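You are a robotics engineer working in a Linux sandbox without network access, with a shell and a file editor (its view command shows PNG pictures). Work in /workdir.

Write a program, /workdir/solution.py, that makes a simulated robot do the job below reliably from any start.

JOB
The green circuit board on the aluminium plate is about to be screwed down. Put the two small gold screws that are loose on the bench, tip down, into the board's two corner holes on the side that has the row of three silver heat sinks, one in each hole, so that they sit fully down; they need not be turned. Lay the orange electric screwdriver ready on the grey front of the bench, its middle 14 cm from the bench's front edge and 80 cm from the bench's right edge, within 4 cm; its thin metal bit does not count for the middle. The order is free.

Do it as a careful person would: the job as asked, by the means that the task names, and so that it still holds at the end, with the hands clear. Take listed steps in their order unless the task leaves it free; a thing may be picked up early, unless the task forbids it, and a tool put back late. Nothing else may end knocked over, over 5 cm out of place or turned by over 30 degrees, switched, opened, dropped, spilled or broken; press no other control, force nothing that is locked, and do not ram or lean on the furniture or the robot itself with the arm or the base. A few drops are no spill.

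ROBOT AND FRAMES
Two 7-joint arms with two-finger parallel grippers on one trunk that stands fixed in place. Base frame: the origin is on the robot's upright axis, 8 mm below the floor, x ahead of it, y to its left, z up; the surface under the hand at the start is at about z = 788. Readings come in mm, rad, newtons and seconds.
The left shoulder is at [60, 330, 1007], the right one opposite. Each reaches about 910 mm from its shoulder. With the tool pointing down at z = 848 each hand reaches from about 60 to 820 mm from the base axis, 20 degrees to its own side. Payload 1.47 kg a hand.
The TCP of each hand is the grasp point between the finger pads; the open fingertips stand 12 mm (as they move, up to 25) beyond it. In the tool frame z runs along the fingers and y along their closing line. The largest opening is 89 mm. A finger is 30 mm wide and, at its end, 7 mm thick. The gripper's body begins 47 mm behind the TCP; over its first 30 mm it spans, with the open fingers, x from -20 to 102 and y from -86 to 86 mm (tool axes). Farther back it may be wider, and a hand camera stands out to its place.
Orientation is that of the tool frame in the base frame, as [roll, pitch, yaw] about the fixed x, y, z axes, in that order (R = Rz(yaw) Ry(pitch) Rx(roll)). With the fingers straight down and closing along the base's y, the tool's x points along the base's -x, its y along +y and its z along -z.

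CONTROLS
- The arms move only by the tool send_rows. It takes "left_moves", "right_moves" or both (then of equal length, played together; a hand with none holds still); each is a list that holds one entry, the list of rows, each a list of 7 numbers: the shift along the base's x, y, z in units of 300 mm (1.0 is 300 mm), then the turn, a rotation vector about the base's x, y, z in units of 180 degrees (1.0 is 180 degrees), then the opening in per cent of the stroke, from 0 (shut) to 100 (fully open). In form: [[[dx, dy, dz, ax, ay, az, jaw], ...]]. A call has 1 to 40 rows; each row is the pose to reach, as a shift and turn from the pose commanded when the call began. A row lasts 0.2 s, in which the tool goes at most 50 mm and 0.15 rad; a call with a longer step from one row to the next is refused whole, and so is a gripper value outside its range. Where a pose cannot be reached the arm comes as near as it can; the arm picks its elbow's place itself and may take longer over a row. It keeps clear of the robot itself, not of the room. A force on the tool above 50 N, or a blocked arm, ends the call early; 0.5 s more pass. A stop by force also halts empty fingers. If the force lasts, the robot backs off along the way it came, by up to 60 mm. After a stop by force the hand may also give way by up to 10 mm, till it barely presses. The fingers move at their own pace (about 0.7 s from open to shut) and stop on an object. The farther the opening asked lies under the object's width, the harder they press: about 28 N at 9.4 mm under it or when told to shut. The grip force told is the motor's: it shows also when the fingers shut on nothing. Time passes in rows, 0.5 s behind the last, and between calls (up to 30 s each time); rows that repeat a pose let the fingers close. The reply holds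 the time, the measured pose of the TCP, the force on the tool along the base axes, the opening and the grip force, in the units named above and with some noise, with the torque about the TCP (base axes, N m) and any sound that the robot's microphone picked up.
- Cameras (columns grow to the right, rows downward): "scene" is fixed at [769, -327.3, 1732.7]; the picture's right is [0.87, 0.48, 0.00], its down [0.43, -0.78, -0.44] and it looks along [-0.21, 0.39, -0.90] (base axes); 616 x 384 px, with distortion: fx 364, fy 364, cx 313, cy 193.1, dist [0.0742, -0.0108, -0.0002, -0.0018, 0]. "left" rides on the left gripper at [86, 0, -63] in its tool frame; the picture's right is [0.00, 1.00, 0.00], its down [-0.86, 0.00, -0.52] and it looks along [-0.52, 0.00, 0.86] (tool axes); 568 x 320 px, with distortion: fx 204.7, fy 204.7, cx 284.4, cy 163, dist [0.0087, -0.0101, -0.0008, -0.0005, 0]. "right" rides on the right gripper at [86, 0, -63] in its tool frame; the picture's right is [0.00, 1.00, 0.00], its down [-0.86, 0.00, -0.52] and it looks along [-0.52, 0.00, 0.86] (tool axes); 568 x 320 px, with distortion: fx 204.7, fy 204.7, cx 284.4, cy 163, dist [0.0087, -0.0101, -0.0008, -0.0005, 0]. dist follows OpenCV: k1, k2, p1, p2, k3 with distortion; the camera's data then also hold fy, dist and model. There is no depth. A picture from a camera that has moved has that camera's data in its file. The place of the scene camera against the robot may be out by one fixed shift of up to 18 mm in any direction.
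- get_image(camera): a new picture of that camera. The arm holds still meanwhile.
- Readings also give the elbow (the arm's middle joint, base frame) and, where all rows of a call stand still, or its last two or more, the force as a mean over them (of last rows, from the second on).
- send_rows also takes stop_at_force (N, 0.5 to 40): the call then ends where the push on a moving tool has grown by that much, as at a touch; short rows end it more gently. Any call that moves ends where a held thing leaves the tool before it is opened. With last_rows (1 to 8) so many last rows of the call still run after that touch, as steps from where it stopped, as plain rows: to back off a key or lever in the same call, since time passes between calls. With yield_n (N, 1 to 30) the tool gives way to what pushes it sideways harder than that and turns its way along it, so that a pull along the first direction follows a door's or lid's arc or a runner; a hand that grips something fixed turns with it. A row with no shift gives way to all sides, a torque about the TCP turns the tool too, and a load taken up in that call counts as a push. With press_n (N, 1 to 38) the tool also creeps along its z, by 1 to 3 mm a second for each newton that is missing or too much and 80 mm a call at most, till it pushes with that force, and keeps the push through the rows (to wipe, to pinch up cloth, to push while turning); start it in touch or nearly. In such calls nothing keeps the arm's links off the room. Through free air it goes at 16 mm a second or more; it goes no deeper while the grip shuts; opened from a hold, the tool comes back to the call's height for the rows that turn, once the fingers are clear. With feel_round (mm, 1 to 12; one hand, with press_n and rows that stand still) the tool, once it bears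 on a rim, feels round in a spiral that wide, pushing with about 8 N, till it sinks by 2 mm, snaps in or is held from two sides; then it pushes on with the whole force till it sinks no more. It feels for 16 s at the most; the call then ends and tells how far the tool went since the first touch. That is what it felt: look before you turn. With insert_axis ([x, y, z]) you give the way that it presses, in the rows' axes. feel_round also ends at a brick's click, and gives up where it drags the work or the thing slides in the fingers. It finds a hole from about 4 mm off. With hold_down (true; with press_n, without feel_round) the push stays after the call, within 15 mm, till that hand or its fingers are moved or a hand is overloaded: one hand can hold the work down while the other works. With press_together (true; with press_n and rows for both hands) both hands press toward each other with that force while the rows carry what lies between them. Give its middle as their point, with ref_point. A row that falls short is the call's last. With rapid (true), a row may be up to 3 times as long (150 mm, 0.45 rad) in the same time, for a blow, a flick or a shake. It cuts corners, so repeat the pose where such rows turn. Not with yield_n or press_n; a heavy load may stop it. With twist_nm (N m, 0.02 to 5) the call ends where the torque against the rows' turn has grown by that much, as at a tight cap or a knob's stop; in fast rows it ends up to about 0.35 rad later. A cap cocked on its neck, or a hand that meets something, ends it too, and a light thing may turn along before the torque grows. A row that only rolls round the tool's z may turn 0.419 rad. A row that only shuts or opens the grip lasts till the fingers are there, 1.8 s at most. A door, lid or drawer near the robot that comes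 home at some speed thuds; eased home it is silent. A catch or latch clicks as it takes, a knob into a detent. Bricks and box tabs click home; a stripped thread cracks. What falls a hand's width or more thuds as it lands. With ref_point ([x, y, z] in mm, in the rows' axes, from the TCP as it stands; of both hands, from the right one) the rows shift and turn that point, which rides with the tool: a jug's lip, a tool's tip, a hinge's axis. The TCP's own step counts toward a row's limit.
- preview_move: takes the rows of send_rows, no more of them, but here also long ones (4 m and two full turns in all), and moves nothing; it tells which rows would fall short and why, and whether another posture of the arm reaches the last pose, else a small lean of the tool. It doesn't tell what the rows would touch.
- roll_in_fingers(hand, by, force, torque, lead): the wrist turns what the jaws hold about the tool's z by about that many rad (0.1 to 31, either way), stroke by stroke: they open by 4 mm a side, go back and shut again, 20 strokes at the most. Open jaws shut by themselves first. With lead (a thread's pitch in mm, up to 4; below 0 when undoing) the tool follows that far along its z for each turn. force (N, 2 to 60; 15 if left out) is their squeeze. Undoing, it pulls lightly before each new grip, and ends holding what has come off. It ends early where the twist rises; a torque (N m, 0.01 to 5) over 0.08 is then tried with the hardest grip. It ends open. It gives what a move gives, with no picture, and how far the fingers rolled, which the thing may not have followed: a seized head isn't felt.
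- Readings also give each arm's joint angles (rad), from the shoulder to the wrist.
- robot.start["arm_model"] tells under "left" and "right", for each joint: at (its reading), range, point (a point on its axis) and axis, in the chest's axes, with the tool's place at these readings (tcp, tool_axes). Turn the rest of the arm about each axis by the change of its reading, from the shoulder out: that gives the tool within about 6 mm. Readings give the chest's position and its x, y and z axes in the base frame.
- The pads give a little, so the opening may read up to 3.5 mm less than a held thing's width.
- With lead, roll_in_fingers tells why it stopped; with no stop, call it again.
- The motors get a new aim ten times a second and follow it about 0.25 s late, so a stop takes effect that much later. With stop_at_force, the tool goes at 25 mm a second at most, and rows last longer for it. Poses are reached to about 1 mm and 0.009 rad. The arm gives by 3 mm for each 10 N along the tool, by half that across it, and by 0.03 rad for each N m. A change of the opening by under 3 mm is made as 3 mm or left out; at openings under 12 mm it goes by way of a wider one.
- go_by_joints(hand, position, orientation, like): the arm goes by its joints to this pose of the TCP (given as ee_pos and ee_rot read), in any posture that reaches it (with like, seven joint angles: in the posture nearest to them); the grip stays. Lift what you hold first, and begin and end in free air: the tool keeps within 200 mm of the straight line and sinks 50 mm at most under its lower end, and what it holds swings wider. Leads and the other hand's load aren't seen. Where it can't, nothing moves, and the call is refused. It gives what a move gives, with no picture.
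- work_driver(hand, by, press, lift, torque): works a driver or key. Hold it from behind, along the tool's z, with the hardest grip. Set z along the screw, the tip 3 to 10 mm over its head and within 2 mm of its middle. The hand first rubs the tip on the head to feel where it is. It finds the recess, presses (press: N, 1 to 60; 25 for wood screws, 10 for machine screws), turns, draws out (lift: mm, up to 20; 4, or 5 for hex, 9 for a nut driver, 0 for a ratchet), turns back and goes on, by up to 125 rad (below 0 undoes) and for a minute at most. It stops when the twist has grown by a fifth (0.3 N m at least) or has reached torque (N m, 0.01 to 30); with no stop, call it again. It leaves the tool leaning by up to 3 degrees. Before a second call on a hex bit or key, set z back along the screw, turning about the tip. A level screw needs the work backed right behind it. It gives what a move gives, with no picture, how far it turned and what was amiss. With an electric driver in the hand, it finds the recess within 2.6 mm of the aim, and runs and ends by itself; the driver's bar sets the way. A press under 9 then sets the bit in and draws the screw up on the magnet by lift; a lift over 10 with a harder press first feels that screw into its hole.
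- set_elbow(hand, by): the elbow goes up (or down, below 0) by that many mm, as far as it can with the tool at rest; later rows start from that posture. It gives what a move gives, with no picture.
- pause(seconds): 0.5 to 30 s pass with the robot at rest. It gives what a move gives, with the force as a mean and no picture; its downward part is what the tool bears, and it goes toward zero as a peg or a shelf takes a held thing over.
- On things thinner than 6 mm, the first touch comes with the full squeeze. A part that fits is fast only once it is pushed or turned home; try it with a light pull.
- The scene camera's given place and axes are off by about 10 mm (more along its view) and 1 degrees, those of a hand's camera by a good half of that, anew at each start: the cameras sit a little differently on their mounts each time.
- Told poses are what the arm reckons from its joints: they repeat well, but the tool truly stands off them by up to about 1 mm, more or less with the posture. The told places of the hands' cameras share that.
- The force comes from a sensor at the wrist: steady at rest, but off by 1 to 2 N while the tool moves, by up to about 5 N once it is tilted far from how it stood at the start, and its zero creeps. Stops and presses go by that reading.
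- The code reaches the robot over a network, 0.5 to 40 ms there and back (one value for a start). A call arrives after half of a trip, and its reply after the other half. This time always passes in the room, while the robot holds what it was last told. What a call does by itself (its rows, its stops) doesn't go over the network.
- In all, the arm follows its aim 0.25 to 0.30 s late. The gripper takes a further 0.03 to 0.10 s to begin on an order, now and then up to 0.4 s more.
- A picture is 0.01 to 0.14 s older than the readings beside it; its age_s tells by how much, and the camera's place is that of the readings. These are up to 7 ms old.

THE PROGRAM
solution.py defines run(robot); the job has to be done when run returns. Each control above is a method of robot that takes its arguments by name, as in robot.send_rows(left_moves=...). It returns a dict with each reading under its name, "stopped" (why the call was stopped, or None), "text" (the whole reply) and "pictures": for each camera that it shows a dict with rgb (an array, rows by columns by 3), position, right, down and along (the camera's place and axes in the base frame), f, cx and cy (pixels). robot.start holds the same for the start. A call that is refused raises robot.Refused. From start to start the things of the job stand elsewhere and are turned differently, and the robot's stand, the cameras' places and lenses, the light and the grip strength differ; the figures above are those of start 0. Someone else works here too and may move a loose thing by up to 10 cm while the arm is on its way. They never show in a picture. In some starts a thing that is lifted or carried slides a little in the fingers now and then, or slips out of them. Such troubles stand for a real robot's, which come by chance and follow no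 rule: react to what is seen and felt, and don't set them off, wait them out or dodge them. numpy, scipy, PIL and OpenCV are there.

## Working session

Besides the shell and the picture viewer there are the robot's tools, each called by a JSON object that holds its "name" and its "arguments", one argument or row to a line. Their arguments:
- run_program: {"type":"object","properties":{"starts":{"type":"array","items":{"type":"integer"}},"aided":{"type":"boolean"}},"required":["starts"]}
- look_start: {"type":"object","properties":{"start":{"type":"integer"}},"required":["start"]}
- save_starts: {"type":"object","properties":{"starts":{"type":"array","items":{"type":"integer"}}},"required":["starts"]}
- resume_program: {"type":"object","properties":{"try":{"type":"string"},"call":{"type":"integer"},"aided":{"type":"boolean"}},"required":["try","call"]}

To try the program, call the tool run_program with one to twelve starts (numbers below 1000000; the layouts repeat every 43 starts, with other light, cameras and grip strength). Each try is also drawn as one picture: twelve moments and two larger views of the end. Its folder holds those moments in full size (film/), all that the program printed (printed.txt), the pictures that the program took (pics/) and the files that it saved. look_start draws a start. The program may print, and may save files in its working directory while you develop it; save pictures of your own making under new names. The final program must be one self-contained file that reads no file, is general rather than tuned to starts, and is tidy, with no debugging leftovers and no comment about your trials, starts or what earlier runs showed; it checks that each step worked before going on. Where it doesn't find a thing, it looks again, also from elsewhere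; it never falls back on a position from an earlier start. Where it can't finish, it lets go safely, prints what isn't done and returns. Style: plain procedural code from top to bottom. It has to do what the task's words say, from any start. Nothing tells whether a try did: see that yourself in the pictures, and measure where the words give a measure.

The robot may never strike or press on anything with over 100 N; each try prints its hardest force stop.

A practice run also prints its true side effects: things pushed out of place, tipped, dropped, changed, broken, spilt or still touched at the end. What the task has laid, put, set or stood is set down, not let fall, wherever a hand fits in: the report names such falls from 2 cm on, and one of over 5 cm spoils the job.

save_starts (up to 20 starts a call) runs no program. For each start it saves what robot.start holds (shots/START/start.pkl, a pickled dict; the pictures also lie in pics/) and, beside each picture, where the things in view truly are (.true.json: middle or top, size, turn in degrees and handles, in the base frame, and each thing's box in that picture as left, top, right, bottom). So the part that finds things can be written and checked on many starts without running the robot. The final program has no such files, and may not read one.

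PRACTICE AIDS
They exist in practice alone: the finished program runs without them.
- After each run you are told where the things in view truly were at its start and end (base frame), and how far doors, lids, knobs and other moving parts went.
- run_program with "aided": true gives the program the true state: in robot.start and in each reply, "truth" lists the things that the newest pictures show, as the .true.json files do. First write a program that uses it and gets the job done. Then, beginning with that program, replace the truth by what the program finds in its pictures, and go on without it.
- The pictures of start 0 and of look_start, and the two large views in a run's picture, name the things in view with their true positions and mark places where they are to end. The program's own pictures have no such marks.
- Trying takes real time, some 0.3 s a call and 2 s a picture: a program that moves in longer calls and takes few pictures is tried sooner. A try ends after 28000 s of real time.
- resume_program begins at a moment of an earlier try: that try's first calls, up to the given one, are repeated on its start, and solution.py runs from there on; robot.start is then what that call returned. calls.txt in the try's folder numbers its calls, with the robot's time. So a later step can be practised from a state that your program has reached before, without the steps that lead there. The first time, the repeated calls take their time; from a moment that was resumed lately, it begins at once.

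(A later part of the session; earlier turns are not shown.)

View /workdir/tmp/m1.png

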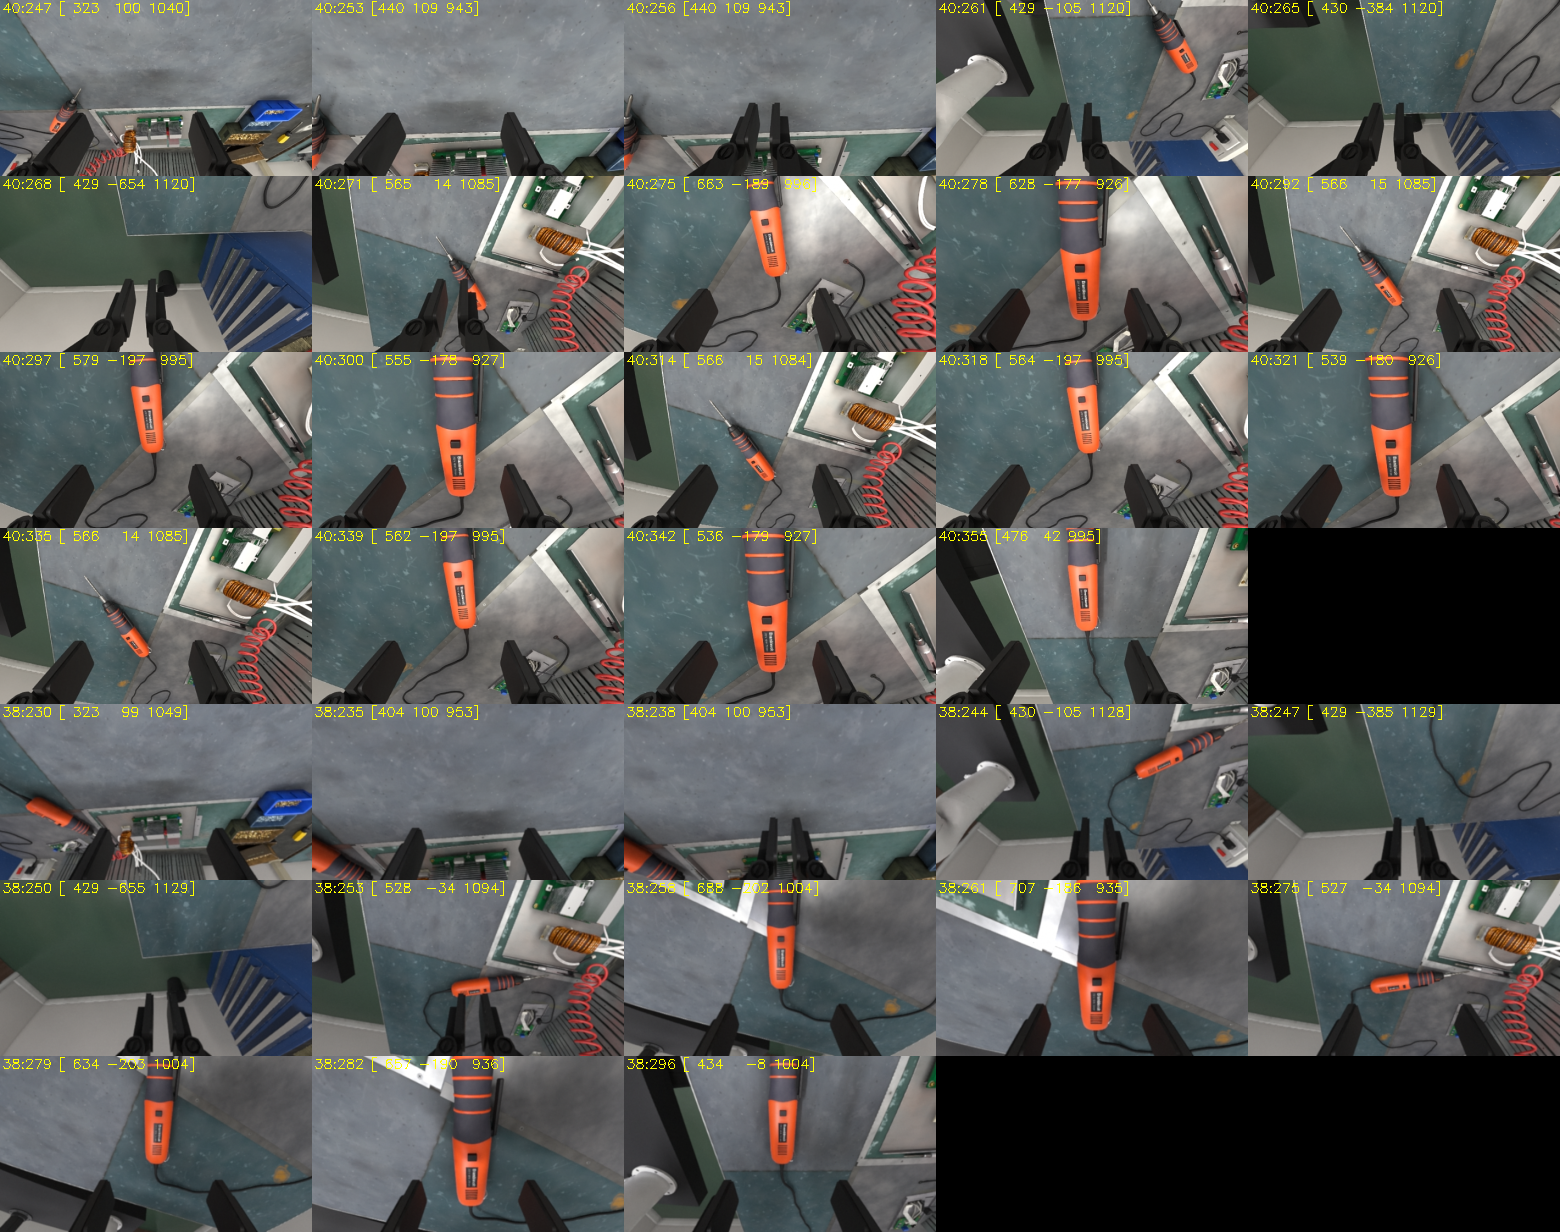

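```bash
cd /workdir && python3 - <<'E'
import glob,json
for d in sorted(glob.glob('runs/05[12]_start*')):
    P=[(int(f.split('/')[-1][:3]),json.load(open(f))['position']) for f in sorted(glob.glob(d+'/pics/*right.json'))]
    k=max(i for i,(n,p) in enumerate(P) if p[1]<-600); z0=P[k][1][2]
    print(d,[n for n,p in P[k:] if abs(z0-p[2]-194)<5])
E
sed -n 252,272p runs/052_start40/calls.txt | cut -c1-200
```

```text
runs/051_start20 [233]
runs/051_start21 [296]
runs/051_start22 [248]
runs/051_start23 [240]
runs/051_start24 [306]
runs/051_start25 [244]
runs/051_start26 [396]
runs/051_start27 [259]
runs/051_start28 [262]
runs/051_start29 [251, 272]
runs/051_start30 [303]
runs/051_start31 [252]
runs/052_start32 [249]
runs/052_start33 [282]
runs/052_start34 [318]
runs/052_start35 [255]
runs/052_start36 [253]
runs/052_start37 [253]
runs/052_start38 [261, 282]
runs/052_start39 [293]
runs/052_start40 [278, 300, 321, 342]
runs/052_start41 [241]
runs/052_start42 [240]
252 356.1 s go_by_joints
253 357.2 s pause
254 357.2 s get_image
255 358.4 s send_rows
256 360.2 s send_rows
257 361.4 s pause
258 361.4 s get_image
259 362.4 s send_rows
260 363.5 s pause
261 363.6 s get_image
262 364.5 s send_rows
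263 366.7 s send_rows
264 368.2 s send_rows
265 369.6 s send_rows
266 371.1 s send_rows
267 372.3 s send_rows
268 373.5 s send_rows
269 375.0 s send_rows
270 376.2 s send_rows
271 377.4 s send_rows
272 379.0 s go_by_joints
```

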